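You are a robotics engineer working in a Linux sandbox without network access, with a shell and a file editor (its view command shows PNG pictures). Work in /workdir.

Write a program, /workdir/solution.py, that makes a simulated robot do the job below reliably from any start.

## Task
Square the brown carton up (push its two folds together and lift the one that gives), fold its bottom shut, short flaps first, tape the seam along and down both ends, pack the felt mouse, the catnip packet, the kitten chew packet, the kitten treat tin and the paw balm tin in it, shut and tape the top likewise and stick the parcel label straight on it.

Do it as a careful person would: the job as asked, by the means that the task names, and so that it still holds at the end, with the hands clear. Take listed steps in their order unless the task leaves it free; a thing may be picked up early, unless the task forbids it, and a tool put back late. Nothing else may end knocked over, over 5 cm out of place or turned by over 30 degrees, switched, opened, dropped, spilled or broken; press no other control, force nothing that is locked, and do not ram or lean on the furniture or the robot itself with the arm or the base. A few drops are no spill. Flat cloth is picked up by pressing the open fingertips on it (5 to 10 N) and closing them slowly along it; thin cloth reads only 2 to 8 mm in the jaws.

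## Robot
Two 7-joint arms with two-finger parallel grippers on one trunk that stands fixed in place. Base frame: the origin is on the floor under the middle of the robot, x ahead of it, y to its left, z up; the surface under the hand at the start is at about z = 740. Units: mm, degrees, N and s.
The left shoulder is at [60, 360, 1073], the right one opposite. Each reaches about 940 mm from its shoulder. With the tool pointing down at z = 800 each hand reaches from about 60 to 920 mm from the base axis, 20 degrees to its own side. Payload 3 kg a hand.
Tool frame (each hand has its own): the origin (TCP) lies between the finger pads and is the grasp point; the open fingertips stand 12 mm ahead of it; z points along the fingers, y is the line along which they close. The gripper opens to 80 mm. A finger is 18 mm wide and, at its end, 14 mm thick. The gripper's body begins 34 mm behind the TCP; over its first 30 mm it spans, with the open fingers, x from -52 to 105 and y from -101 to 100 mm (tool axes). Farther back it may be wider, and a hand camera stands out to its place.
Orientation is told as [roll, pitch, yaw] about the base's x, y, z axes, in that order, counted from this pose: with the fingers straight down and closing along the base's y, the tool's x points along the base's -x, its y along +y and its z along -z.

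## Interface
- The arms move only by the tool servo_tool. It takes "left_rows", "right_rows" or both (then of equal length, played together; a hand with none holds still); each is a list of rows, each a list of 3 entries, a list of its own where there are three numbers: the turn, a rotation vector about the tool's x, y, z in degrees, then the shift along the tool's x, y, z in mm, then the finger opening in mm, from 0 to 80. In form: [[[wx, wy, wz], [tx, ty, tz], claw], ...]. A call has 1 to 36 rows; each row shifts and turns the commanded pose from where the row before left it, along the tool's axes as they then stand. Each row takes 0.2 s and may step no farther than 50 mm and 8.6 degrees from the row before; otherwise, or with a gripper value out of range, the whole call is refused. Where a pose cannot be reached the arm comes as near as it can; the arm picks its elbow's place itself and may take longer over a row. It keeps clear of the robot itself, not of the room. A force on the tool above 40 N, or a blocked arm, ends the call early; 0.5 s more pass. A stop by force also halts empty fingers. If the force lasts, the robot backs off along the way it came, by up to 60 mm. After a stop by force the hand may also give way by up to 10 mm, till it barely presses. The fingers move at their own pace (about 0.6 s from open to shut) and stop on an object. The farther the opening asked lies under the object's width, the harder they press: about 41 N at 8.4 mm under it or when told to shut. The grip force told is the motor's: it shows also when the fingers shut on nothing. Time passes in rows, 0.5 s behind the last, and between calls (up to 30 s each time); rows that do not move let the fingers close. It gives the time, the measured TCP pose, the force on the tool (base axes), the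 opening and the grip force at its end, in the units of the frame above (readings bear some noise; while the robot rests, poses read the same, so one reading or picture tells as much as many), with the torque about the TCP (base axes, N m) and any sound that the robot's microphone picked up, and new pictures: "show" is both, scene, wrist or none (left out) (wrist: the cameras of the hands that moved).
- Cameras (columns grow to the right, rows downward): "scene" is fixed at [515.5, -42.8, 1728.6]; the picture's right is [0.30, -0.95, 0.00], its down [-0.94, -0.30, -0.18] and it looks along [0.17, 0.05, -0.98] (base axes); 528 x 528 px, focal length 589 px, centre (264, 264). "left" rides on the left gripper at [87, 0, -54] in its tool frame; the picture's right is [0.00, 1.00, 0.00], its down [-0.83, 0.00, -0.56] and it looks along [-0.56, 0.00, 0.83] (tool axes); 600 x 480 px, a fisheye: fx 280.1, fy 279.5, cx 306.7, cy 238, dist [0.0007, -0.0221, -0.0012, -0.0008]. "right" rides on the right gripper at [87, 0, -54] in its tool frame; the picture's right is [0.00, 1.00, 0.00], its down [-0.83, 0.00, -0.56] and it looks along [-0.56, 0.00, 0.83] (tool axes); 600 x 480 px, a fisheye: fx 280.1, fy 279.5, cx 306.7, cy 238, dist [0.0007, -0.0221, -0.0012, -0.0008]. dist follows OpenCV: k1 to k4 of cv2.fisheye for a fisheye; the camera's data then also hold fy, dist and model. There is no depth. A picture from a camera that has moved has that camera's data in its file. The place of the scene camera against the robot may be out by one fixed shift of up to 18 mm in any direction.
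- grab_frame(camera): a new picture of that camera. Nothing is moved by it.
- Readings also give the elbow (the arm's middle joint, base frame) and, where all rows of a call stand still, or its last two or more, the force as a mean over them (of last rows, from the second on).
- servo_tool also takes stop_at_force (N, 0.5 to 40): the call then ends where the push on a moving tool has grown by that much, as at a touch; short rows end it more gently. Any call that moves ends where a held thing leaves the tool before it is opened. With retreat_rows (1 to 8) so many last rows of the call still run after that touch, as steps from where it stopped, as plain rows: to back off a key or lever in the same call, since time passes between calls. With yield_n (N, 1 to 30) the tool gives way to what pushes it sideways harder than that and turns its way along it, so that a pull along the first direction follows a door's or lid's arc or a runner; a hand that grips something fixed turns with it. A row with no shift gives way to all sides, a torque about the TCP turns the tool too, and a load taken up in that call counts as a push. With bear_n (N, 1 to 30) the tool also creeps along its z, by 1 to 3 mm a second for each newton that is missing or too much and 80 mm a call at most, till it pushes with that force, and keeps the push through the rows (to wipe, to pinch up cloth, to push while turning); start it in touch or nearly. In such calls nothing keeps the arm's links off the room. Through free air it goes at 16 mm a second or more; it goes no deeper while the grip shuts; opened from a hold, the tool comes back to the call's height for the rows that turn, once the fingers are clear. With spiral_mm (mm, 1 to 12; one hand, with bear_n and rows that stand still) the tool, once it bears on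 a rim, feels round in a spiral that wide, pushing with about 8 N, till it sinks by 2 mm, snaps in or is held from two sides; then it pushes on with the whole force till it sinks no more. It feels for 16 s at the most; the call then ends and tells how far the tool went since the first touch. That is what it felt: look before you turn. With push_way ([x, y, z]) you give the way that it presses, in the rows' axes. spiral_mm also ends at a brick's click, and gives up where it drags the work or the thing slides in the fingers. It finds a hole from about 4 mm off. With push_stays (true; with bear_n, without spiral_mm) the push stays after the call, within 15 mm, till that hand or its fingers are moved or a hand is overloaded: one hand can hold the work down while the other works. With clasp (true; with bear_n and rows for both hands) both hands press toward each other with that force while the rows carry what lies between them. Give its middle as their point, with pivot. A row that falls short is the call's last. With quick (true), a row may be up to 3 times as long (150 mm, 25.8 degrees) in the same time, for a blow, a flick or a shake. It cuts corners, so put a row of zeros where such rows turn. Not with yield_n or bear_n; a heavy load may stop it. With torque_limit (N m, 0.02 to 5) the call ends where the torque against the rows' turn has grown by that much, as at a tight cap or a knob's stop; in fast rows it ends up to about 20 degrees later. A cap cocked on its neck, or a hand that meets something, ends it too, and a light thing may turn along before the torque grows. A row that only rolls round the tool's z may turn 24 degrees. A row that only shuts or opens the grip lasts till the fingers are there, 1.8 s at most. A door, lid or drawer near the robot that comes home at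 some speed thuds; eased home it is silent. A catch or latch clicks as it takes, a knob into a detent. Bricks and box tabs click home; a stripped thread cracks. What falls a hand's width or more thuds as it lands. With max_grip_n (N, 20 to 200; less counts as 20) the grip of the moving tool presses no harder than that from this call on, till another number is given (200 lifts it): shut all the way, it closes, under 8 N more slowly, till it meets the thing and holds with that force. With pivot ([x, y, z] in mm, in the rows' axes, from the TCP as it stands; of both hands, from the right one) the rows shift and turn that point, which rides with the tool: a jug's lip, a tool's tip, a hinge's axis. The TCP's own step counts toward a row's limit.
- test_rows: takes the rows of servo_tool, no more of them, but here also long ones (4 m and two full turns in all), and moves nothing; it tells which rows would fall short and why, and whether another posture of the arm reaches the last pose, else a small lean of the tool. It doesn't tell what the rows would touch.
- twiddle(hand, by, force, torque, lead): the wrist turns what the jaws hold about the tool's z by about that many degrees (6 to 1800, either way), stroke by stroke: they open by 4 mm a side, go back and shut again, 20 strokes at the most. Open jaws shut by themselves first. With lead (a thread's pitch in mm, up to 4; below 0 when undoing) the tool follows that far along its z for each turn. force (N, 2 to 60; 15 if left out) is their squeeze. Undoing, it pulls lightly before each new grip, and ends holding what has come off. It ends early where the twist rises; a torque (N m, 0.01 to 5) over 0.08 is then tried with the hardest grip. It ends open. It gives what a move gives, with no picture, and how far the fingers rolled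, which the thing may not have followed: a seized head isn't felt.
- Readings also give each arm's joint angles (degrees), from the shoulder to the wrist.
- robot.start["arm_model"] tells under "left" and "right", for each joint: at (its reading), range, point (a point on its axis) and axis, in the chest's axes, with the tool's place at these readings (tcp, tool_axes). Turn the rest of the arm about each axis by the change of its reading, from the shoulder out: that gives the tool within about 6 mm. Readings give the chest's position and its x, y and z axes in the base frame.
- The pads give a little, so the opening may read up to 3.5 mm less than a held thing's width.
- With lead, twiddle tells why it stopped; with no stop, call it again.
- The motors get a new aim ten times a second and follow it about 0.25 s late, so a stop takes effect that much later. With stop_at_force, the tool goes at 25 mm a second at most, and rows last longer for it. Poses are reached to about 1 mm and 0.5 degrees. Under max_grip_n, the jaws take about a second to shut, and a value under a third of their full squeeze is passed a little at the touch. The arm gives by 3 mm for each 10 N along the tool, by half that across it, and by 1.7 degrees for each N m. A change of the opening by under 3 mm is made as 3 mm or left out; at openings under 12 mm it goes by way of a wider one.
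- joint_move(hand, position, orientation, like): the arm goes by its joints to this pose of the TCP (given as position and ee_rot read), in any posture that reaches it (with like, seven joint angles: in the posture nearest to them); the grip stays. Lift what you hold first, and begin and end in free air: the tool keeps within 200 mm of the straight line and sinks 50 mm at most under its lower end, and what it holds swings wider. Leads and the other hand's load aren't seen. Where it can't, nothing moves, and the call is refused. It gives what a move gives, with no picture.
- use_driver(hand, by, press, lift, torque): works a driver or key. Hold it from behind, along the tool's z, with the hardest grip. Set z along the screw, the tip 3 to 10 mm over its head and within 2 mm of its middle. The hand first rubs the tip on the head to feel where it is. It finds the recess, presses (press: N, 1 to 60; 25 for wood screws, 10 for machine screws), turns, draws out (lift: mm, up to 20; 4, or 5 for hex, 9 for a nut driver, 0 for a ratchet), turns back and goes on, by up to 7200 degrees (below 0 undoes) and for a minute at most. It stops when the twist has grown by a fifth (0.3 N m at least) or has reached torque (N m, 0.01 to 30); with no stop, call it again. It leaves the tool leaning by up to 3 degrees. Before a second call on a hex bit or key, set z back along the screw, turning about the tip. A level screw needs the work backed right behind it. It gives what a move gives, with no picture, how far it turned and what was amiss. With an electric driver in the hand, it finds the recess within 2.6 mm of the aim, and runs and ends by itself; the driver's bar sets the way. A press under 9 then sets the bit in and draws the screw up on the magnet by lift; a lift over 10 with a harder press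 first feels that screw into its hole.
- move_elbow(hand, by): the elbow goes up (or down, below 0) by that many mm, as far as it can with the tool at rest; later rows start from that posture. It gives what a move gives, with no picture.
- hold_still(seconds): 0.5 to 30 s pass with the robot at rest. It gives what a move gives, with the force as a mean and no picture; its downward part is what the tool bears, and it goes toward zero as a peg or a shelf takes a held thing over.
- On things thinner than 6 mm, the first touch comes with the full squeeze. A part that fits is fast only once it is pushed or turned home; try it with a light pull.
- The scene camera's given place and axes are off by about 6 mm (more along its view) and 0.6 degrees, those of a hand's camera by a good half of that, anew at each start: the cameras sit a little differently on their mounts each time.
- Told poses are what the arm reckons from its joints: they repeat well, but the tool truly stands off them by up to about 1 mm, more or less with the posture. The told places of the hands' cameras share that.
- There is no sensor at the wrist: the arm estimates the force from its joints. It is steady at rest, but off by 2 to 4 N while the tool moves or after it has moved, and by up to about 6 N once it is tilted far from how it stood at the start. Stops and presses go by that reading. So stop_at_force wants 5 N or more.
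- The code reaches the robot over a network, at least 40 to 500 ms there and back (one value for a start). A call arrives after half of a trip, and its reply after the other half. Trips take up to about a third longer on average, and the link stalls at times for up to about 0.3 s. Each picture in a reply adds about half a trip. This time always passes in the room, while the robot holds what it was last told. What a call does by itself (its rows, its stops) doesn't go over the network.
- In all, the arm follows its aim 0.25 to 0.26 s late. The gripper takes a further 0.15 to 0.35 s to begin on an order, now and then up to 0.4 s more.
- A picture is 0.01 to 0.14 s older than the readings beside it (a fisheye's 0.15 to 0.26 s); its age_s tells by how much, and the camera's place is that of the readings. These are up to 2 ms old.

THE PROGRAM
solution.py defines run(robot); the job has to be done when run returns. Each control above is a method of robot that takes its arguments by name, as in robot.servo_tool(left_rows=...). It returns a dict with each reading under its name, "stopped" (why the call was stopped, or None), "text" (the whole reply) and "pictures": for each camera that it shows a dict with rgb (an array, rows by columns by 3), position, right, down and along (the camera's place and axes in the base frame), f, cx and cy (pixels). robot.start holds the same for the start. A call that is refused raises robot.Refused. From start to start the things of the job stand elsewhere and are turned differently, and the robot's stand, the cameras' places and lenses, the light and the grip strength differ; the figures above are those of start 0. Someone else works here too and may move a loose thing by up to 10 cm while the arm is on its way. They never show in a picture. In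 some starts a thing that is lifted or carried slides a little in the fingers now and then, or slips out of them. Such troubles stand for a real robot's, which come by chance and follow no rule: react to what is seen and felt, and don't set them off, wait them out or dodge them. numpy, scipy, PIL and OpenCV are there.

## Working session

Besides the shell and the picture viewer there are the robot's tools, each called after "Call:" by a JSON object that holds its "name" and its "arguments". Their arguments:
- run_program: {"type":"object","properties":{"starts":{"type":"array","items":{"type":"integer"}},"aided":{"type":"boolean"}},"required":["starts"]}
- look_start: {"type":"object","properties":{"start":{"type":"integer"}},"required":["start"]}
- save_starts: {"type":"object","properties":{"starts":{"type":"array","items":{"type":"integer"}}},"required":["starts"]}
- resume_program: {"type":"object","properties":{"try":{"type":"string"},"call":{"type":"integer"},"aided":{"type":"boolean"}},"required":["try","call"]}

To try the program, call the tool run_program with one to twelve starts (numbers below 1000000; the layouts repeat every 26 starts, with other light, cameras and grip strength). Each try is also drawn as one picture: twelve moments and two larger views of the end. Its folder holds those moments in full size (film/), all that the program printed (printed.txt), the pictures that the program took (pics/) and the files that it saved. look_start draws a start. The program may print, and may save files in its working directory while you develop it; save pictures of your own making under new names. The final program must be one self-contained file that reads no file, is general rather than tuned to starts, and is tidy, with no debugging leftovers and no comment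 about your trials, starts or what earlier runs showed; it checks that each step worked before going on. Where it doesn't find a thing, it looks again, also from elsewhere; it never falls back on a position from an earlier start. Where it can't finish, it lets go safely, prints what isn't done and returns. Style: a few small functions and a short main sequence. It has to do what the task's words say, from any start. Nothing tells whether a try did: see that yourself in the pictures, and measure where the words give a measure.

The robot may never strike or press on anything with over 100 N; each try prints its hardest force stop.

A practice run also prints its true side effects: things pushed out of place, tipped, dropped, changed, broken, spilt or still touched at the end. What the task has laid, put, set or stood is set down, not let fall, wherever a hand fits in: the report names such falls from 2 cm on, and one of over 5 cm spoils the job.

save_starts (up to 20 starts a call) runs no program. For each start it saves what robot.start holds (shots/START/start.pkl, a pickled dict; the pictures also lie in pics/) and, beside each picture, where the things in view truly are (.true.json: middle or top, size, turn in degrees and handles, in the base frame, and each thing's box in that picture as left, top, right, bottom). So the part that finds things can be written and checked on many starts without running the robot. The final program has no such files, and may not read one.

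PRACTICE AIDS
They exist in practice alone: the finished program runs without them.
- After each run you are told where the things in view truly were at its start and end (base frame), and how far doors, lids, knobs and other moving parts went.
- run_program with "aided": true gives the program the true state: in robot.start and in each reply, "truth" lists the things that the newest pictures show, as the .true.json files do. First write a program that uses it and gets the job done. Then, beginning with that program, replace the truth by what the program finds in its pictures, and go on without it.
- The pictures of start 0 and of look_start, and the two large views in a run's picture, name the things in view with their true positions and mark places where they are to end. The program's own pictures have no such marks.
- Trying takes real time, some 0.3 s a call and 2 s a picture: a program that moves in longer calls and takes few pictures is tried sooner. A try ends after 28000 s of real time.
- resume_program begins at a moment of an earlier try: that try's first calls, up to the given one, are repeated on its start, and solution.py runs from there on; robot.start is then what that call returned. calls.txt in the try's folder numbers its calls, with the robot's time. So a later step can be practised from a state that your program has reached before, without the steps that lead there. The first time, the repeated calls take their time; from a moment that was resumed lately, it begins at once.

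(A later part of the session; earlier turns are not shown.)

```bash
cd /workdir && cat src/b_eyes.py src/c_carton.py
```

```text
# Seeing. A model is a function of a few numbers that gives a thing's edges and the blocks that may hide them.
# A block is a frame with half sizes.
def grid(*sides):
    return np.stack(np.meshgrid(*sides, indexing='ij'), -1).reshape(-1, len(sides))


CORNERS = grid((-1, 1), (-1, 1), (-1, 1))
BLOCK_EDGES = np.array([(a, b) for a in CORNERS for b in CORNERS if (b - a).sum() == np.abs(b - a).sum() == 2])


def solid(*blocks):
    return np.vstack([apply(middle, BLOCK_EDGES * half) for middle, half in blocks]), blocks


def ring(middle, radius):
    points = apply(middle, [(radius * cos(a), radius * sin(a), 0) for a in range(0, 361, 20)])
    return np.stack([points[:-1], points[1:]], 1)


class View:
    """A picture of a hand's fisheye camera, which sits `offset` from its told place (tool axes)."""

    def __init__(self, picture, tool, offset=np.zeros(3)):
        self.lens, self.tool = picture, tool
        u, _, v = np.linalg.svd([picture['right'], picture['down'], picture['along']])
        self.axes, self.place = u @ v, picture['position'] + tool[:3, :3] @ offset
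        self.tone = cv2.GaussianBlur(np.log(np.ascontiguousarray(picture['rgb'], np.float32) + 10), (0, 0), 0.7)

    def project(self, points):
        x, y, z = np.moveaxis((points - self.place) @ self.axes.T, -1, 0)
        radius = np.hypot(x, y) + 1e-9
        angle = np.minimum(np.arctan2(radius, z), 1.6)
        scale = angle * np.polyval([*self.lens['dist'][::-1], 1], angle ** 2) / radius
        return np.stack([self.lens['cx'] + self.lens['f'] * x * scale, self.lens['cy'] + self.lens['fy'] * y * scale], -1)

    def sees(self, points, blocks=()):
        pixels = self.project(points)
        seen = (np.linalg.norm(pixels - (self.lens['cx'], self.lens['cy']), axis=-1) < 285) & (4 < pixels[..., 1]) & (pixels[..., 1] < 405)
        for middle, half in blocks:
            eye = apply(inverse(middle), self.place)
            way = apply(inverse(middle), points) - eye + 1e-9
            near, far = np.sort([(side * (np.array(half) - 0.1) - eye) / way for side in (-1, 1)], axis=0)
            seen &= ~((near.max(-1) < far.min(-1)) & (near.max(-1) < 1))
        return seen

    def tints(self, points):
        """How red and how blue the points look, against green and against what most of them look like."""
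        tone = sample(self.tone, self.project(points))
        tints = tone[..., ::2] - tone[..., 1:2]
        return tints - np.median(tints[self.sees(points)], axis=0)

    def patches(self, tint, z):
        """The patches of a colour at a height over the table, largest first: x, y, direction, length and width."""
        points = grid(range(440, 920, 2), range(-640, 520, 2), (z,)).reshape(240, -1, 3)
        tints = self.tints(points)
        mask = np.uint8(((tint[0] < tints) & (tints < tint[1])).all(-1) & self.sees(points))
        for step, size in ((cv2.MORPH_CLOSE, 9), (cv2.MORPH_OPEN, 7)):
            mask = cv2.morphologyEx(mask, step, cv2.getStructuringElement(cv2.MORPH_ELLIPSE, (size, size)))
        found = []
        for outline in sorted(cv2.findContours(mask, cv2.RETR_EXTERNAL, cv2.CHAIN_APPROX_NONE)[0], key=cv2.contourArea, reverse=True):
            (column, row), (across, down), angle = cv2.minAreaRect(outline)
            found.append((440 + 2 * row, 2 * column - 640, 90 * (across > down) - angle, 2 * max(across, down), 2 * min(across, down)))
        return found


def sample(image, pixels):
    rows = pixels.astype(np.float32).reshape(len(pixels), -1, 2)
    return cv2.remap(image, rows, None, cv2.INTER_LINEAR, borderMode=cv2.BORDER_REPLICATE).reshape(*pixels.shape[:-1], 3)


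def edge_profiles(views, model, numbers, spread, reach=60):
    """For each visible piece of the model's edges: how strong an edge the picture has at each distance beside it,
    and by how many pixels the piece moves for a change of each number by its spread."""
    edges, blocks = model(*numbers)
    counts = np.round(np.linalg.norm(edges[:, 1] - edges[:, 0], axis=1) / 15 + 0.15).astype(int)
    which = np.repeat(range(len(edges)), counts)
    parts = (np.concatenate([np.arange(n) for n in counts])[:, None] + np.linspace(0.1, 0.9, 5)) / counts[which, None]

    def pieces(edges):
        return edges[which, :1] + parts[..., None] * (edges[which, 1:] - edges[which, :1])

    points, moved = pieces(edges), np.array([pieces(model(*numbers + step)[0])[:, 2] for step in np.diag(spread) / 20])
    profiles, slopes = [np.zeros((0, 2 * reach + 1))], [np.zeros((0, len(numbers)))]
    for view in views:
        pixels = view.project(points)
        run = pixels[:, -1] - pixels[:, 0]
        length = np.linalg.norm(run, axis=1)
        seen = view.sees(points[:, 2], blocks) & (length > 4)
        if seen.any():
            normal = run[seen, ::-1] * (1, -1) / length[seen, None]
            strips = sample(view.tone, pixels[seen, :, None] + np.arange(-reach - 1, reach + 2)[:, None] * normal[:, None, None]).mean(1)
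            contrast = np.linalg.norm(strips[:, 2:] - strips[:, :-2], axis=2)
            profiles.append(contrast / (contrast + 0.12))
            slopes.append(20 * np.einsum('kpi,pi->pk', view.project(moved[:, seen]) - pixels[seen, 2], normal))
    return np.vstack(profiles), np.vstack(slopes)


def fit(views, model, guess, spread, scales=(1, 0.5, 0.25, 0.1)):
    """The numbers near `guess` at which the model's edges lie best on those in the pictures, and how well they do."""
    numbers, spread, chance = np.array(guess, float), np.array(spread, float), np.random.default_rng(0)
    for scale in scales:
        profiles, slopes = edge_profiles(views, model, numbers, spread)
        if len(profiles) < 4:
            return numbers, 0.0
        rows, reach = np.arange(len(profiles)) * profiles.shape[1], profiles.shape[1] // 2
        profiles -= gaussian_filter1d(profiles, 6)
        middle, width = np.zeros(len(numbers)), np.full(len(numbers), float(scale))
        for _ in range(8):
            soft = gaussian_filter1d(profiles, np.clip(np.median(np.linalg.norm(slopes * width, axis=1)) / 4, 0.5, 2.5))
            steps = middle + width * chance.normal(size=(1000, len(numbers)))
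            places = np.clip(np.rint(steps @ slopes.T).astype(int), -reach, reach) + reach + rows
            scores = soft.take(places).mean(1) - 0.002 * (((numbers - guess) / spread + steps) ** 2).sum(1)
            best = steps[np.argsort(-scores)[:30]]
            middle, width = best.mean(0), 0.2 * width + 0.9 * best.std(0)
        numbers = numbers + middle * spread
    return numbers, scores.max()


def best_fit(views, model, guesses, spread):
    rough = max((fit(views, model, guess, spread, (1, 0.4)) for guess in guesses), key=lambda found: found[1])
    return fit(views, model, rough[0], np.array(spread) / 3)


def around(guess, offsets):
    return guess + np.pad(offsets, ((0, 0), (0, len(guess) - 3)))


def locate(views, model, guess, spread, sure):
    """Fit a model whose first numbers are x, y and yaw; unless it surely is near the guess, search all round."""
    found = best_fit(views, model, around(guess, np.vstack([CORNERS[[0, 3, 5, 6]], [0, 0, 0]]) * spread[:3]), spread)
    if found[1] < sure:
        steps = range(-90, 91, 45)
        wide = best_fit(views, model, around(guess, grid(steps, steps, (-16, 0, 16))), (20, 20, 7, *spread[3:]))
        print('   wide search', found, wide)  # DEV
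        found = max(found, wide, key=lambda found: found[1])
    QUALITY[0] = found[1]  # DEV
    return found[0] if found[1] > 0.65 * sure else None


def look(arms, h):
    return View(arms.call('grab_frame', camera=h)['pictures'][h], arms.pose(h), arms.camera_offset[h])


def find(arms, name, finder, free, busy=()):
    """What `finder` makes of the hands' views; if it finds nothing, the free hands look again from elsewhere."""
    home = {h: arms.aim[h] for h in free}
    for offset in ((0, 0, 0), (-30, 0, 40), (30, 0, 70)):
        if any(offset):
            arms.go(**{h: frame(offset) @ home[h] for h in free})
        found = finder([look(arms, h) for h in free + busy])
        report(arms, name, found)  # DEV
        if found is not None:
            if any(offset):
                arms.go(**home)
            return found
    raise Trouble('the %s cannot be found' % name)


def home_in(thing, hover, see):
    """Hover at a thing until a look from there finds it unmoved."""
    for _ in range(4):
        hover(thing)
        before, thing = thing, see(thing)
        if np.linalg.norm((thing - before)[:3, 3]) < 12:
            return thing
    raise Trouble('a thing does not stay where it is')


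def calibrate(arms, h):
    """Tell where a camera really sits from where it sees the dark pads of its open jaws."""
    corners = [(9, 40.5, 8.6), (9, 49, 8.6), (9, 49, 1.5), (9, 49, -5.6), (0.5, 49, -5.6), (-7, 49, -5.6)]
    edges = np.array([np.array(pair) * (1, side, 1) for pair in zip(corners, corners[1:]) for side in (1, -1)])
    picture = arms.call('grab_frame', camera=h)['pictures'][h]
    return best_fit([View(picture, arms.pose(h))], lambda *offset: (apply(arms.pose(h), edges - offset), ()), 4 * CORNERS, (4, 4, 4))


# The carton. A standing carton's frame lies in the middle of its upper opening, level with the long flaps' creases.
# Its flaps come in the order near, far, right, left, and their angles count inward.
CARD, FLAP, HALF_L, HALF_W, DEEP = 3.6, 86.5, 111.8, 86.8, 91.0
RIM_BOTTOM_UP, RIM_UPRIGHT = 916.5, 832.5
OPEN, SHUT = (0, 0, 0, -30), (90, 90, 90, 90)
PLACE = level(576, -115, 0, -18)
POSTURE = {'right down': (-20, 20, 15, 115, -5, 45, -10), 'left ahead': (78, 38, -23, 113, -111, 64, 68),
           'right across': (-3, 22, 17, 114, 80, 75, 54), 'left clasp': (10, 40, 5, 110, 85, 85, -143),
           'right clasp': (0, 25, 0, 145, 100, 75, -165), 'left upright': (70, 30, -12, 125, -115, 75, -12),
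           'left label': (-60, 25, 65, 150, -135, 27, 25)}
Carton = namedtuple('Carton', 'frame skew flaps')


def left_wall(skew):
    return shift(85 * sin(skew), 85 * cos(skew))


def carton_model(box, skew, upper=(0, 0, 0, 0), lower=0):
    walls = (shift(-110) @ turn(Z, -90 - skew), shift(110) @ turn(Z, 90 - skew), inverse(left_wall(skew)), left_wall(skew) @ turn(Z, 180))
    blocks = []
    for wall, half, high, angle in zip(walls, (85, 85, 110, 110), (41.5, 41.5, 45.5, 45.5), upper):
        middle = box @ wall @ shift(0, -CARD / 2, -DEEP / 2)
        blocks.append((middle, (half, CARD / 2, high)))
        for end, bend in ((1, angle), (-1, 180 - lower)):
            blocks.append((middle @ shift(z=end * high) @ turn(X, -bend) @ shift(z=FLAP / 2), (half - 2.5, CARD / 2, FLAP / 2)))
    return solid(*blocks)


def on_long_wall(x, y, yaw, skew):
    """The frame of the carton that lies on a long wall, whose middle is at x, y."""
    return level(x, y, TABLE + CARD, yaw) @ frame(axes=np.column_stack([-Y, Z, -X])) @ left_wall(skew) @ shift(z=DEEP / 2)


def on_end_wall(x, y, yaw, skew):
    return level(x, y, TABLE + 110 + CARD, yaw) @ turn(Y, -90) @ turn(Z, skew)


def tube_model(x, y, yaw, skew):
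    return carton_model(on_long_wall(x, y, yaw, skew), skew)


def left_flap_tip(box, skew, yaw):
    return level(*apply(box @ left_wall(skew), (0, CARD / 2, FLAP)), yaw)


def spot(pose):
    return (*pose[:2, 3], heading(pose))


def see_flat(arms, near=None):
    """The frame of the flat carton's lower long wall."""
    def finder(views):
        if near is not None:
            return locate(views, tube_model, (*spot(near), 88), (6, 6, 2, 0.5), 0.15)
        found, quality = best_fit(views, tube_model, around((0, 0, 0, 88), grid(range(590, 800, 50), range(-130, 100, 50), (-20, -2, 16, 34))), (22, 22, 7, 0.5))
        QUALITY[0] = quality  # DEV
        return found if quality > 0.12 else None

    x, y, yaw, _ = find(arms, 'flat carton', finder, HANDS)
    return level(x, y, TABLE, yaw)


def see_box(arms, box, flaps, free, busy=(), skew=None):
    """The standing carton, which is thought to be near `box`."""
    upright = box[2, 3] < RIM_BOTTOM_UP - 1

    def model(x, y, yaw, skew, *flaps):
        return carton_model(level(x, y, box[2, 3], yaw), skew, flaps, 90 * upright)

    guess = (*spot(box), (-2 if upright else 2) if skew is None else skew, *flaps)
    spread = (8, 8, 3, 1.5 if skew is None else 4) + (2 if flaps is SHUT else 7,) * 4
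    found = find(arms, 'carton', lambda views: locate(views, model, guess, spread, 0.13), free, busy)
    return Carton(level(*found[:2], box[2, 3], found[2]), found[3], found[4:])


def make_room(arms, wall, gun, label):
    """Draw the flat carton aside if a fold lies too near the tape gun's board or the goods' board for the fingers."""
    left = -152 - apply(inverse(label) @ wall, grid((-39, 39), (110,), (0,)))[:, 1].max()
    right = apply(inverse(gun) @ wall, grid((-39, 39), (-280,), (0,)))[:, 1].min() - 131
    aside = np.sign(left - right) * min(abs(left - right) / 2, 32 - min(left, right))
    print('   room', left, right, aside)  # DEV
    if min(left, right) > 24 or abs(aside) < 4:
        return wall
    press = wall @ hand((0, -60, 2 * CARD), -Z, Y, TIP)
    arms.go(right=hand((680, -330, 1020), -Z, -Y))
    arms.go(left=[(shift(z=z) @ press, 50) for z in (120, 12)])
    arms.touch('left', -25 * Z)
    arms.nudge(3, left=aside * Y)
    arms.nudge(left=150 * Z)
    arms.go(left=hand((680, 130, 1020), -Z, Y))
    return shift(y=aside) @ wall


def fold_fingers(wall, left, right, squeeze, lean_left, lean_right):
    """The hands at the two folds, which have risen by the angles `left` and `right` about the crease between them."""
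    crease, poses = wall @ shift(0, -110, CARD), {}
    for h, side, length, rise, lean in (('left', 1, 220, left, lean_left), ('right', -1, 170, right, lean_right)):
        fold = length * (side * Y * cos(rise) + Z * sin(rise)) - side * squeeze * Y
        poses[h] = crease @ hand(fold, -Z * cos(lean) - side * Y * sin(lean), side * Y, (-9 - CARD * sin(max(left, right)), 0, 9.6))
    return poses


def square_up(arms, wall):
    """Push the two folds together, lift the one that gives and bend the creases past square, as they spring back."""
    def hover(wall):
        arms.go(**{h: (shift(z=130) @ pose, 50) for h, pose in fold_fingers(wall, 0, 0, -8, -15, -15).items()})

    def follow(*keys):
        """Each key holds its rows, how far the carton has been drawn to its place, and the numbers for the fingers."""
        states = np.vstack([np.linspace(a[1:], b[1:], b[0] + 1)[1:] for a, b in zip(keys, keys[1:])])
        poses = [fold_fingers(between(wall, goal, state[0]), *state[1:]) for state in states]
        arms.move(**{h: [pose[h] for pose in poses] for h in HANDS})

    wall, goal = home_in(wall, hover, lambda near: see_flat(arms, near)), level(660, -105, TABLE, 0)
    arms.go(25, **{h: shift(z=22) @ pose for h, pose in fold_fingers(wall, 0, 0, -10, -15, -15).items()})
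    arms.move(3, **fold_fingers(wall, 0, 0, -6, -15, -15))
    show(arms, 'at folds')  # DEV
    follow((0, 0, 0, 0, -6, -15, -15), (9, 0, 0, 0, 11, -15, -15), (2, 0, 0, 0, 11, -15, -15), (12, 0, 0, 4, 12, -15, -10),
           (8, 0, 0, 10, 10, -15, -3), (8, 0, 0, 20, 6, -15, 0), (8, 0.4, 2, 35, 4, -5, 0), (10, 1, 2, 50, 2, 5, 0),
           (10, 1, 25, 60, 1, 15, 5), (12, 1, 58, 62, 1, 18, 15), (8, 1, 66, 72, 1, 28, 24), (3, 1, 66, 72, 1, 28, 24),
           (8, 1, 58, 62, 0, 18, 15), (8, 1, 32, 74, 0, 30, 15), (8, 1, 7, 88, 0, 38, 15))
    arms.nudge(2, left=12 * Y, right=2 * Z - 3 * Y)
    arms.nudge(left=20 * Y + 120 * Z)
    arms.nudge(4, right=5 * Z - 40 * Y)
    arms.nudge(right=120 * Z - 100 * Y)
    arms.go(left=(hand((600, 40, 1060)), 80), right=(hand((640, -340, 1060)), 80))
    tube = find(arms, 'squared carton', lambda views: locate(views, tube_model, (*spot(goal), 9), (10, 10, 3, 7), 0.14), HANDS)
    if tube[3] > 30:
        raise Trouble('the carton does not stay square')
    return left_flap_tip(on_long_wall(*tube), tube[3], tube[2]), tube[3]


def pinch_flap(arms, grip, posture, approach, squeeze):
    arms.jump('left', frame(approach) @ grip, POSTURE[posture])
    arms.go(left=[(shift(-75, 0, approach[2] / 3) @ grip, 70), shift(-60) @ grip])
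    arms.move(15, left=grip)
    if not 1 < arms.jaws('left', 0, grip=squeeze) < 7:
        raise Trouble('the flap is not in the fingers')


def stand_on_end(arms, grip, rim, camera, skew):
    """Tip the carton up by the pinched flap and set it down at its place."""
    way = []
    for part in np.linspace(0, 1, 16)[1:]:
        height = TABLE + (rim + 63.5 - TABLE) * sin(90 * part) + (grip[2, 3] - TABLE) * cos(90 * part) + min(130 * part, 25)
        way.append(shift(*grip[:2, 3] + part * ((650, -40) - grip[:2, 3]), height) @ turn(Y, 90 * part) @ frame(axes=grip[:3, :3]))
    arms.move(left=way)
    show(arms, 'up', q=True)  # DEV
    goal = PLACE @ turn(Z, 0.4 * (skew - np.clip(skew, -2.3, 2.3))) @ shift(z=rim)
    held = goal @ left_wall(skew) @ hand((0, CARD / 2, 72), -Z, camera)
    arms.move(angle=7, left=shift(z=28) @ held, right=(goal @ hand((30, -240, 200), -Z, -Y), 0))
    for _ in range(3):
        arms.move(10, left=held)
        arms.touch('left', -25 * Z)
        carton = see_box(arms, goal, (0, 0, 0, 0), ('right',), ('left',), skew)
        error = goal @ inverse(carton.frame)
        if np.linalg.norm((goal - carton.frame)[:2, 3]) < 6 and abs(heading(error)) < 1.5:
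            break
        arms.nudge(5, left=14 * Z)
        held = error @ arms.aim['left']
    return carton


def splay_flap(arms, carton):
    """Bend the pinched left flap outward, while the right hand holds the carton down."""
    crease = carton.frame @ left_wall(carton.skew) @ shift(y=CARD / 2)
    steady = carton.frame @ inverse(left_wall(carton.skew)) @ hand((25, -CARD / 2, FLAP), -Z, -Y, TIP)
    pinched = inverse(crease) @ arms.aim['left']
    arms.go(right=[shift(z=z) @ steady for z in (70, 10)])
    arms.touch('right', -20 * Z)
    arms.nudge(2, right=-2 * Z)
    show(arms, 'down %s' % pinched[:3, 3])  # DEV
    arms.move(left=[crease @ turn(X, -bend) @ pinched for bend in (*np.linspace(0, 65, 13), 65, *np.linspace(65, 35, 5))])
    arms.jaws('left', 30)
    arms.move(left=arms.aim['left'] @ shift(z=-70))
    arms.go(right=[shift(z=50) @ steady, crease @ hand((15, -420, 190), -Z, -Y)])


def stand_bottom_up(arms, tip, skew):
    """Take the lying carton by its upper flap, whose edge has the frame `tip`, and stand it on its top flaps."""
    grip = tip @ hand((25, 0, 0), X, Y)
    pinch_flap(arms, grip, 'left ahead', (-50, 60, 110), 40)
    carton = stand_on_end(arms, grip, RIM_BOTTOM_UP, -X, skew + 1)
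    splay_flap(arms, carton)
    return carton


def lay_on_end_wall(arms, box):
    """Clasp the bottom-up carton between the hands and lay it on its far wall, with its opening toward the robot."""
    start = box @ shift(-62, 0, -18.5)

    def clasp(part, gap=0.0, rise=0.0):
        angle = 90 * part
        height = TABLE + 175.6 * sin(angle) + 158 * cos(angle) + min(150 * part, 12, 150 - 150 * part) + rise
        middle = level(*(start[:2, 3] + part * ((715, -120) - start[:2, 3])), height, heading(start) * (1 - part)) @ turn(Y, angle)
        return {h: middle @ hand(side * (HALF_W + CARD / 2 + gap) * Y, -side * Y, -Z, TIP) for h, side in zip(HANDS, (1, -1))}

    def model(x, y, yaw, skew):
        return carton_model(on_end_wall(x, y, yaw, skew), skew, lower=90)

    arms.travel('left', box @ hand((0, 250, 170), -Z, Y))
    arms.travel('right', box @ hand((100, -200, 170), -Z, -Y))
    for h, opening in zip(HANDS, (0, 50)):
        arms.jump(h, clasp(0, 60, 170)[h], POSTURE[h + ' clasp'])
        arms.go(**{h: (clasp(0, 40, 60)[h], opening)})
    arms.go(**clasp(0, 12))
    arms.move(3, **clasp(0, -5))
    show(arms, 'clasp')  # DEV
    poses = [clasp(0, -5, 4)] + [clasp(part, -5, 4) for part in np.linspace(0, 1, 21)[1:]]
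    arms.move(15, **{h: [pose[h] for pose in poses] for h in HANDS})
    arms.move(2, **clasp(1, -5, -2))
    show(arms, 'down')  # DEV
    arms.move(3, **clasp(1, 10, -2))
    arms.go(**{h: [clasp(1, 50, 20)[h], clasp(1, 70, 200)[h]] for h in HANDS})
    arms.jump('right', hand((680, -400, 1100)), POSTURE['right down'])
    arms.go(left=hand((560, 50, 1120)))
    lying = find(arms, 'lying carton', lambda views: locate(views, model, (643, -119, 0, -2), (10, 8, 3, 1.5), 0.16), ('left',))
    return left_flap_tip(on_end_wall(*lying), lying[3], lying[2])


def stand_upright(arms, tip):
    """Take the lying carton by its left flap, whose edge has the frame `tip`, and stand it on its bottom."""
    grip = tip @ hand((25, 0, 0), X, Z)
    pinch_flap(arms, grip, 'left upright', (-90, 40, 170), 200)
    carton = stand_on_end(arms, grip, RIM_UPRIGHT, X, -2.3)
    splay_flap(arms, carton)
    return carton


def flap_edge(crease, inward, angle, reach=FLAP):
    """A point on the outer face of a flap that is folded in by `angle`."""
    return crease + reach * (Z * cos(angle) + inward * sin(angle)) + CARD / 2 * (Z * sin(angle) - inward * cos(angle))


def press_and_roll(last):
    """Pairs of flap angle and depth of pressing: the pads bear on the flap's edge and take it over by friction."""
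    angles = [a for a in (3, 6, 10, 15, 21, 28, 35, 45, 55, 65, 75, 85, 95, 104, 112) if a <= last]
    return [(0, depth) for depth in (-20, -8, -2, 1, 3, 5)] + [(a, np.interp(a, (0, 14, 30, 50), (5, 4.5, 2, 0.5))) for a in angles]


def fold_short_flap(arms, h, box):
    """The left hand takes the near flap, the right hand the far one."""
    end, camera = (-1, Y) if h == 'left' else (1, Y * cos(32) - X * sin(32))

    def fingers(angle, depth):
        point = flap_edge(end * HALF_L * X - 4 * Z, -end * X, angle, FLAP - depth) + 3 * end * X
        return box @ hand(point + Z * 15 * np.tan(np.radians(max(0, angle - 90))), -Z, camera, TIP)

    arms.go(**{h: (fingers(0, -35), 0)})
    arms.move(**{h: [fingers(*key) for key in press_and_roll(112)] + [fingers(112, 0.5)] * 2
                 + [fingers(angle, 0) for angle in (95, 78, 62)] + [shift(z=z) @ fingers(55, 0) for z in (5, 40, 75)]})


def shut_flaps(arms, carton):
    """Fold the short flaps in, then the long ones; the left hand ends holding the seam down."""
    def on_edge(angle, depth):
        dip = max(0, angle - 35)
        point = flap_edge(45 * X - HALF_W * Y, Y, angle, FLAP - depth)
        return box @ hand(point, Y * cos(dip) - Z * sin(dip), Z, (-9, 0, 0))

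    def on_face(angle):
        return box @ hand(flap_edge(90 * X - HALF_W * Y, Y, angle, 55), Y * sin(35) - Z * cos(35), Z, BACK_EDGE)

    def astride(angle):
        crease = HALF_W * Y - 82 * X
        point = flap_edge(crease, -Y, angle, 62) if angle > 0 else crease + 62 * Z + (CARD / 2 - FLAP * sin(angle)) * Y
        return box @ hand(point - 25 * Y, -Z, -X, TIP)

    arms.travel('left', carton.frame @ hand((-30, 10, 160), -Z, Y), 0)
    box = see_box(arms, carton.frame, OPEN, ('left',), skew=carton.skew).frame
    fold_short_flap(arms, 'left', box)
    arms.go(left=box @ hand((-60, 300, 180), -Z, Y))
    arms.travel('right', box @ hand((30, 0, 160), -Z, Y * cos(32) - X * sin(32)), 0)
    box = see_box(arms, box, (55, 0, 0, -30), ('right',)).frame
    fold_short_flap(arms, 'right', box)
    arms.go(right=box @ hand((45, -200, 200)))
    arms.jump('right', box @ hand((45, -230, 160), Y, Z), POSTURE['right across'])
    arms.go(left=(box @ hand((0, 14, 150), -Z, Y), 80))
    box, _, flaps = see_box(arms, box, (55, 55, 0, -30), ('left',))
    if min(flaps[:2]) < 40:
        raise Trouble('a short flap does not stay folded')
    hold = box @ hand((0, 14, -4.2), -Z, Y, TIP)
    arms.go(left=(shift(z=80) @ hold, 80), right=(on_edge(0, -40), 0))
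    arms.move(left=[(shift(z=z) @ hold, np.interp(z, (0, 12, 40), (62, 64, 80))) for z in np.linspace(72, 0, 10)])
    arms.move(right=[on_edge(*key) for key in press_and_roll(35)])
    arms.move(left=[hold @ shift(out, 0, -up) for up, out in ((10, 0), (25, 3), (45, 8), (70, 15), (100, 25), (130, 40))])
    arms.move(left=box @ hand((-75, 100, 170)), right=[on_edge(48, 0.5)])
    arms.move(right=[on_edge(angle, 0.5) for angle in (56, 64, 72, 80, 80, 80)]
              + [on_edge(angle, -1) for angle in (72, 64, 56, 48, 40)] + [on_edge(30, -12), on_edge(15, -20)])
    box = see_box(arms, box, (87, 84, 38, -30), ('left',)).frame
    arms.move(right=[along(box, 0, -25, 25) @ on_face(35)] + [on_face(a) for a in (25, 35, 45, 55, 65, 75, 83, 88, 91, 94)])
    box = see_box(arms, box, (90, 90, 89, -30), ('left',)).frame
    arms.go(left=(shift(z=45) @ astride(-45), 50))
    arms.move(15, left=[astride(angle) for angle in np.linspace(-45, 90, 19)])
    arms.nudge(2, left=-4 * Z)
    show(arms, 'shut')  # DEV
    arms.move(right=[along(box, 0, -out, up) @ on_face(94) for out, up in ((20, 40), (150, 140))])
    arms.go(right=box @ hand((170, -30, 120)))
    return see_box(arms, box, SHUT, ('right',), ('left',)).frame


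def slide_to_place(arms, box):
    """The hand that holds the seam down draws the carton along, and turns it by taking its near end aside."""
    for _ in range(3):
        ahead, askew = (inverse(box) @ PLACE)[0, 3], heading(PLACE) - heading(box)
        if abs(ahead) < 6 and abs(askew) < 1.5:
            break
        goal = box @ shift(120) @ turn(Z, askew) @ shift(ahead - 120)
        arms.move(4, 0.7, left=goal @ inverse(box) @ arms.aim['left'])
        box = see_box(arms, goal, SHUT, ('right',), ('left',)).frame
    return box
```

```bash
cd /workdir && cat src/d_tape.py src/e_pack.py src/f_label.py
```

```text
# The tape gun. Its frame lies in its roller: x toward the nose, y toward the roll.
GUN_GRIP = hand((-186, 33.5, -9), X * sin(12) - Z * cos(12), -X)
GUN_WEIGHT, GIVE = 3.0, 0.3
BLUE = ((-1.2, 0.56), (-0.42, 1.2))
OVER_GUN = hand((700, -430, 1000))


def gun_model(x, y, yaw):
    gun = level(x, y, 779, yaw)
    edges, blocks = solid((gun @ shift(-232, 33.5), (64, 10, 13)))
    return np.vstack([edges, ring(gun @ shift(-105, 58, 24), 55), ring(gun @ shift(-105, 58, 25), 37.5), ring(gun @ shift(z=26), 12)]), blocks


def see_gun(arms):
    def finder(views):
        hubs = [patch for patch in views[0].patches(BLUE, 803) if 55 < patch[4] <= patch[3] < 95]
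        guesses = [spot(level(*hub[:2], 0, yaw) @ shift(105, -58)) for hub in hubs[:2] for yaw in range(-60, 61, 10)]
        found, quality = best_fit(views, gun_model, guesses, (5, 7, 4)) if guesses else (None, 0)
        QUALITY[0] = quality  # DEV
        return level(*found[:2], 779, found[2]) if quality > 0.2 else None

    return find(arms, 'tape gun', finder, ('right',))


def take_gun(arms):
    arms.travel('right', OVER_GUN, 55)
    gun = home_in(see_gun(arms), lambda gun: arms.go(right=shift(z=110) @ gun @ GUN_GRIP), lambda _: see_gun(arms))
    arms.go(right=shift(z=50) @ gun @ GUN_GRIP)
    arms.move(15, right=gun @ GUN_GRIP)
    if not 18 < arms.jaws('right', 0, grip=200) < 26:
        raise Trouble('the tape gun is not in the fingers')
    arms.nudge(10, right=60 * Z)
    arms.nudge(right=230 * Z)
    return gun


def put_gun_back(arms, gun):
    grip = gun @ GUN_GRIP
    arms.move(right=[shift(z=z) @ grip for z in (280, 25)])
    arms.move(6, right=shift(z=-1) @ grip)
    arms.jaws('right', 55)
    arms.nudge(right=150 * Z)


def tape_seam(arms, box):
    """Start on the far wall, roll along the seam and down the near wall, and tear the tape off."""
    end = HALF_L + CARD / 2

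    def roller(x, z, pitch, y=0):
        return box @ shift(x, y, CARD / 2 + z) @ turn(Y, 90 - pitch) @ turn(X, 90) @ GUN_GRIP

    def to(*keys, step=5):
        arms.heard = ''
        arms.move(step, right=[roller(*key) for key in keys])
        p = apply(inverse(box), (arms.pose('right') @ inverse(GUN_GRIP))[:3, 3]) - 1.8 * Z  # DEV
        print('  roller', np.array(keys[-1]), p, 'F', arms.force('right'), arms.last['right_moment'], 'w', arms.width('right'), arms.heard[6:], np.round(arms.last['right_joint angles']).astype(int))  # DEV

    def twist():
        return box[:3, 1] @ arms.last['right_moment']

    def roll_on_top(stops, z):
        for x in stops:
            to((x, z, 0), step=8)
            push = (arms.force('right')[2] + GUN_WEIGHT + (arms.pose('right') - arms.aim['right'])[2, 3] / GIVE) / 2
            z += np.clip((11 - push) * -GIVE, -3.5, 2)
        return z

    arms.go(right=[roller(150, 90, 0), roller(150, 10, -46), roller(138, -50, -46)])
    for press in np.arange(0, 20, 2.5):
        to((end + 14 - press, press - 50, -46), step=3)
        if 'rip' in arms.heard:
            break
    else:
        raise Trouble('the tape does not take on the far wall')
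    x = end + 13.5 - press
    to((x, press - 44, -46), (x, -12, -46))
    to((x + 4, 0, -46), (x + 3, 11, -46), (end, 17, -40), (end - 6, 17, -5))
    z = roll_on_top([end - 10] * 3 + [70, 32], 11)
    arms.nudge(10, left=30 * Z)
    arms.go(left=[box @ hand((-60, 110, 70)), box @ hand((30, 230, 110), -Z, Y)])
    z = roll_on_top([-10, -60, -end + 6], z)
    to((-end + 2, z + 6, 10), (-end - 8, z + 5, 30), (-end - 18, 10, 52), (-end - 21, -2, 52), (-end - 20, -8, 52))
    hold = box @ hand((62, 0, CARD / 2), -Z, Y, TIP)
    arms.go(left=[shift(z=60) @ hold, shift(z=8) @ hold])
    arms.touch('left', -20 * Z)
    arms.nudge(2, left=-1.5 * Z)
    show(arms, 'hold', q=True)  # DEV
    free = twist()
    for press in np.arange(0, 20, 2.5):
        to((press - end - 15, -10 - press, 52), step=3)
        if twist() - free > 0.33:
            break
    else:
        raise Trouble('the roller does not meet the near wall')
    to((press - end - 13, -16 - press, 52), (press - end - 13, -45, 52))
    to((-end - 35, -45, 52), (-end - 48, -10, 35, -20), (-end - 48, 35, 10, -105), step=25)
    arms.nudge(20, left=50 * Z)
    arms.go(left=box @ hand((30, 230, 110), -Z, Y))
    arms.go(right=roller(-60, 90, 0, -180))


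def bare_places(arms, box):
    """Look at both ends of the carton; gives its frame and the parts of the seam that have no tape."""
    def taped(view, points, aside):
        tone = [sample(view.tone, view.project(apply(box, points + y * Y))) for y in (-aside, aside, -55, 55)]
        yellow = [part[:, 1] - part[:, 2] for part in tone]
        print('    tape', np.minimum(*yellow[:2]) - np.minimum(*yellow[2:]) * 1)  # DEV
        return (np.minimum(*yellow[:2]) - np.minimum(*yellow[2:]) > 0.2).all()

    arms.travel('left', box @ hand((-110, 0, 70), -Z, -X), 80)
    arms.travel('right', box @ hand((110, 0, 70), -Z, X), 80)
    box, bare = see_box(arms, box, SHUT, HANDS).frame, []
    for h, end, name in (('left', -1, 'near'), ('right', 1, 'far')):
        view = look(arms, h)
        if not taped(view, grid(end * np.arange(0, 101, 20), (0,), (CARD / 2,)), 9):
            bare.append('the %s half of the seam' % name)
        if not taped(view, grid((end * (HALF_L + CARD / 2),), (0,), (-12, -22, -32)), 5):
            bare.append('the %s end' % name)
    return box, bare


def tape_shut(arms, box):
    gun = take_gun(arms)
    tape_seam(arms, box)
    put_gun_back(arms, gun)
    box, bare = bare_places(arms, box)
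    print('   bare', bare)  # DEV
    return box


# The goods. A thing's frame lies in the middle of its top, x along its length.
Good = namedtuple('Good', 'name tint length width height grip_along grip_depth squeeze row pitch lean push_to')
GOODS = (Good('catnip packet', ((-1.2, -0.6), (-0.42, 0.15)), 84, 44, 32, 6, 3, 4, -1, 0, 26, 58),
         Good('paw balm tin', ((-0.25, -2), (0.05, -0.5)), 42, 42, 28, 3, 3, 5, 1, 12, 24, 54),
         Good('felt mouse', ((0.1, 0.33), (0.4, 0.68)), 68, 28, 25, 0, 6, 8, -1, 0, 24, 34),
         Good('kitten chew packet', ((0.2, -0.7), (0.6, -0.1)), 74, 50, 34, 5, 3, 4, 1, 12, 0, 0),
         Good('kitten treat tin', ((0.05, 0.7), (0.35, 1.4)), 50, 50, 42, 3, 3, 5, -1, 8, 0, 0))
BOARD, FLOOR = 750.0, -84.5
OVER_GOODS = hand((760, 250, 990))


def good_block(good, top):
    return top @ shift(z=-good.height / 2), np.array([good.length, good.width, good.height]) / 2


def spot_good(views, good):
    """The frame of a thing that lies beside the carton. The mouse has no edges and is told by its colour alone."""
    def model(x, y, yaw):
        top = level(x, y, BOARD + good.height, yaw)
        if good.length == good.width:
            return np.vstack([ring(top, good.width / 2 + rim) for rim in (-2, 0.5)]), ()
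        return solid(good_block(good, top))

    patches = [patch for patch in views[0].patches(good.tint, BOARD + 0.6 * good.height) if patch[3] < 130][:3]
    if 'mouse' in good.name:
        found = next((patch for patch in patches if 55 < patch[3] < 85 and 20 < patch[4] < 40), None)
    elif patches:
        offsets = grid((-15, 0, 15), (-15, 0, 15), (0, 90)) if good.length > good.width else np.zeros((1, 3))
        found, quality = best_fit(views, model, np.vstack([around(patch[:3], offsets) for patch in patches]), (7, 7, 8))
        QUALITY[0] = quality  # DEV
        found = found if quality > 0.11 else None
    else:
        found = None
    return None if found is None else level(*found[:2], BOARD + good.height, found[2])


def clearance(pose, opening, blocks):
    """How near the hand comes to any of the blocks, each a frame and half sizes."""
    out = opening / 2 + 14
    points = np.vstack([grid((-9, 9), (-out, -out + 14, out - 14, out), (12, -10)), grid((-9, 9), (-out - 10, out + 10), (-20,)),
                        grid((-31, 0, 31), np.linspace(-102, 102, 13), (-34, -60, -90)), grid((-60, 74, 105), (-15, 15), (-41, -75)),
                        grid((-50, 0, 50), (-50, 0, 50), (-113, -160, -210))])
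    gaps = [np.abs(apply(inverse(middle) @ pose, points)) - half for middle, half in blocks]
    return min((np.linalg.norm(np.maximum(gap, 0), axis=1) + np.minimum(gap.max(1), 0)).min() for gap in gaps)


def carton_blocks(box):
    return [(box, (114, 89, 93)), (box @ shift(0, 110, 55), (112, 24, 24))]


def choose_grip(good, top, blocks):
    """The grip that keeps the hand clear and is least askew."""
    def pose(yaw, askew, roll, pitch):
        return top @ turn(Z, yaw) @ shift(good.grip_along, 0, -good.grip_depth) @ turn(Z, askew) @ turn(X, roll) @ turn(Y, pitch) @ hand((0, 0, 0), -Z, X)

    def cost(angles):
        grip = pose(*angles)
        twist = abs((heading(grip) + 50) % 360 - 180)
        grazing = clearance(grip, good.width + 16, [(shift(z=BOARD - 500), (2000, 2000, 500))]) < 0
        return (10 * max(0, 7 - clearance(grip, good.width + 16, blocks)) + np.linalg.norm(angles[1:] - (0, 0, good.pitch)) + 200 * grazing
                + twist / 20 + 5 * max(0, twist - 150))

    if good.length == good.width:
        choices = grid(range(0, 360, 15), (0,), (-14, -7, 0, 7, 14), (-12, 0, 12))
    else:
        choices = grid((0, 180), range(-30, 31, 10), (-14, -7, 0, 7, 14), (-20, -10, 0, 12))
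    print('   choice', min(choices, key=cost))  # DEV
    return pose(*min(choices, key=cost))


def pick(arms, good, blocks):
    def see(_=None):
        return find(arms, good.name, lambda views: spot_good(views, good), ('left',))

    def hover(top):
        arms.travel('left', shift(z=130) @ choose_grip(good, top, blocks), good.width + 16)

    grip = choose_grip(good, home_in(see(), hover, see), blocks)
    arms.travel('left', shift(z=130) @ grip)
    arms.go(left=shift(z=30) @ grip)
    if arms.move(12, feel=10, left=grip):
        raise Trouble('the hand met something on its way to the ' + good.name)
    arms.jaws('left', good.width - good.squeeze, grip=20)
    print('   grip', arms.width('left'), arms.last['left_grip_force'])  # DEV
    arms.nudge(10, left=40 * Z)
    arms.nudge(left=(985 - arms.aim['left'][2, 3]) * Z)
    print('   grip', arms.width('left'), arms.last['left_grip_force'])  # DEV


def put_in(arms, good, box):
    """Set the thing on the carton's floor. The hand only fits in lengthwise, with its camera over the other row,
    so the first things are set down askew and pushed to the near end."""
    def inside(height, lean=0.0, x=0.0):
        aside = np.interp(height, (12, 27, 36), (0, 4, 10))
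        tilt = turn(Y, lean) @ shift(z=-67) @ turn(X, good.row * good.pitch)
        return box @ shift(x, good.row * (22.5 + 0.85 * good.pitch) + aside, height + 67 * cos(lean)) @ tilt @ hand((0, 0, 0), -Z, -good.row * Y)

    rest = FLOOR + max(24, (good.height - good.grip_depth) * cos(good.lean) + good.width / 2 * sin(good.lean))
    x = 0 if good.lean else 4
    way = [inside(height) for height in (60, 36, 27, 12, 0)]
    arms.travel('left', inside(150))
    arms.go(left=inside(130))
    if arms.move(12, feel=8, left=way + [inside(-20, good.lean), inside(rest + 12, good.lean, x)]):
        print('   early touch')  # DEV
    else:
        arms.move(2, feel=5, left=inside(rest, good.lean, x))
    show(arms, 'rest %.1f' % (rest + box[2, 3]), ('left',), q=True)  # DEV
    arms.jaws('left', good.width + 8)
    arms.move(20, left=inside(-20, good.lean))
    if good.push_to:
        opening = 2 * (good.push_to - 18)
        arms.move(left=[(inside(-20, 0, 4), 0)] * 2)
        if not arms.move(8, feel=8, left=inside(FLOOR + 29, 0, 4)):
            arms.move(left=[(inside(FLOOR + 29, 0, 4 - 8 * part), part * opening) for part in np.linspace(0.1, 1, 10)])
            show(arms, 'swept', ('left',), q=True)  # DEV
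            arms.move(left=(inside(FLOOR + 29), opening - 20))
    arms.move(20, left=[inside(-20)] + way[::-1])
    arms.move(left=inside(150))


def pack(arms, box, label):
    arms.go(right=hand((640, -480, 1080), -Z, -Y))
    for number, good in enumerate(GOODS):
        arms.travel('left', OVER_GOODS, 80)
        views = [look(arms, 'left')]
        others = [(other, spot_good(views, other)) for other in GOODS[number + 1:]]
        blocks = [good_block(*other) for other in others if other[1] is not None] + list(feeder_model(*spot(label))[1])
        pick(arms, good, blocks + carton_blocks(box))
        put_in(arms, good, box)
        box = see_box(arms, box, OPEN, ('left',)).frame
        packed(arms, box)  # DEV
    return box


# The label. Its frame lies in its middle, x toward the end that is not overhanging.
LABEL_HALF, LABEL_ROW = 57.0, -43.0
SLOPE = X * cos(50) - Z * sin(50)
OVER_FEEDER = hand((600, 290, 1000))


def feeder_model(x, y, yaw):
    label = level(x, y, 825, yaw)
    return solid((label, (LABEL_HALF, 38, 0.01)), (label @ shift(32, 0, -39), (53, 60, 36)))


def see_label(arms):
    x, y, yaw = find(arms, 'label', lambda views: locate(views, feeder_model, (600, 290, 0), (20, 20, 5), 0.35), ('left',))
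    return level(x, y, 825, yaw)


def take_label(arms, label):
    """Pinch the end that overhangs the feeder and peel the label off."""
    pinch = label @ hand((9 - LABEL_HALF, 0, 10), SLOPE, Y)
    arms.jump('left', shift(-30, 0, 120) @ pinch, POSTURE['left label'])
    arms.go(left=(along(label, -40, 0, 20) @ pinch, 40))
    arms.go(step=8, left=along(label, -40) @ pinch)
    if arms.move(5, feel=8, left=pinch):
        raise Trouble('the hand met something on its way to the label')
    arms.move(left=[(pinch, 12)] * 3 + [(shift(z=3) @ pinch, 0)] * 5, grip=200)
    show(arms, 'pinch', ('left',))  # DEV
    arms.move(6, left=[along(label, x, 0, z) @ pinch for x, z in ((15, 40), (45, 95))])
    arms.go(left=shift(z=150) @ pinch)


def stick_label(arms, box):
    """Lay the hanging label on the front flap from its far end, hold it there while the fingers come off the glue, and wipe it on."""
    def held(angle, chord=99, rise=0):
        return box @ hand((LABEL_HALF - chord * cos(angle), LABEL_ROW, CARD / 2 + rise + chord * sin(angle)), SLOPE, Y, TIP)

    def wiper(x, z):
        return box @ hand((x, LABEL_ROW, CARD / 2 + z), -Z * cos(25) - X * sin(25), X, (9, 0, 12))

    arms.go(left=[held(61, 102, 70), held(61, 102, 15)])
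    arms.move(3, left=held(61, 102, -2))
    arms.move(5, left=[held(angle) for angle in (55, 48, 40, 32, 25, 18, 12)])
    arms.travel('right', box @ hand((130, -130, 130), -Z, X), 44)
    arms.go(right=[wiper(90, 60), wiper(50, 8)])
    depth = apply(inverse(box), arms.touch('right', -20 * Z)[:3, 3])[2] - apply(inverse(box), wiper(50, 0)[:3, 3])[2]
    arms.nudge(2, right=-2 * Z)
    show(arms, 'held %.1f' % depth, q=True)  # DEV
    arms.jaws('left', 14)
    arms.move(3, left=along(box, -30) @ arms.aim['left'])
    arms.go(left=[along(box, -30, y, z) @ arms.aim['left'] for y, z in ((0, 60), (330, 150))])
    arms.move(8, right=[wiper(-50, depth - 1.5), (wiper(-50, 6), 44), (wiper(-50, 6), 8), wiper(-50, 6), wiper(-50, 6), wiper(-50, depth - 1.5), wiper(50, depth - 1.5)])
    show(arms, 'wiped', q=True)  # DEV
    arms.go(right=[wiper(50, 30), box @ hand((60, -43, 130), -Z, X)])


def label_box(arms, box):
    arms.travel('right', hand((680, -400, 1000), -Z, -Y))
    arms.travel('left', OVER_FEEDER)
    take_label(arms, see_label(arms))
    look(arms, 'left'); report(arms, 'peeled', None)  # DEV
    stick_label(arms, box)
    look(arms, 'right'); report(arms, 'labelled', None)  # DEV
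```

```bash
cd /workdir; ls; ls runs | tail -20
```

```text
b.sh
dev
e1.py
e2.py
e3.py
e4.py
e5.py
e6.py
e7.py
e8.py
ev.py
fit1.py
k.py
k1.py
k11.py
k12.py
k13.py
k2.py
k3.py
k4.py
k5.py
k6.py
k7.py
k8.py
k9.py
kin.py
lp.py
m.py
old
pics
runs
shots
solution.py
src
start0
t1.py
t_main.py
t_pack.py
t_tape.py
tab.py
tab2.py
tab3.py
v
vis.py
065_start104
066_start104
067_start104
068_start104
069_start27
069_start28
069_start29
069_start30
069_start31
069_start32
069_start33
069_start34
069_start35
069_start36
069_start37
069_start38
070_start104
070_start28
070_start29
070_start30
```

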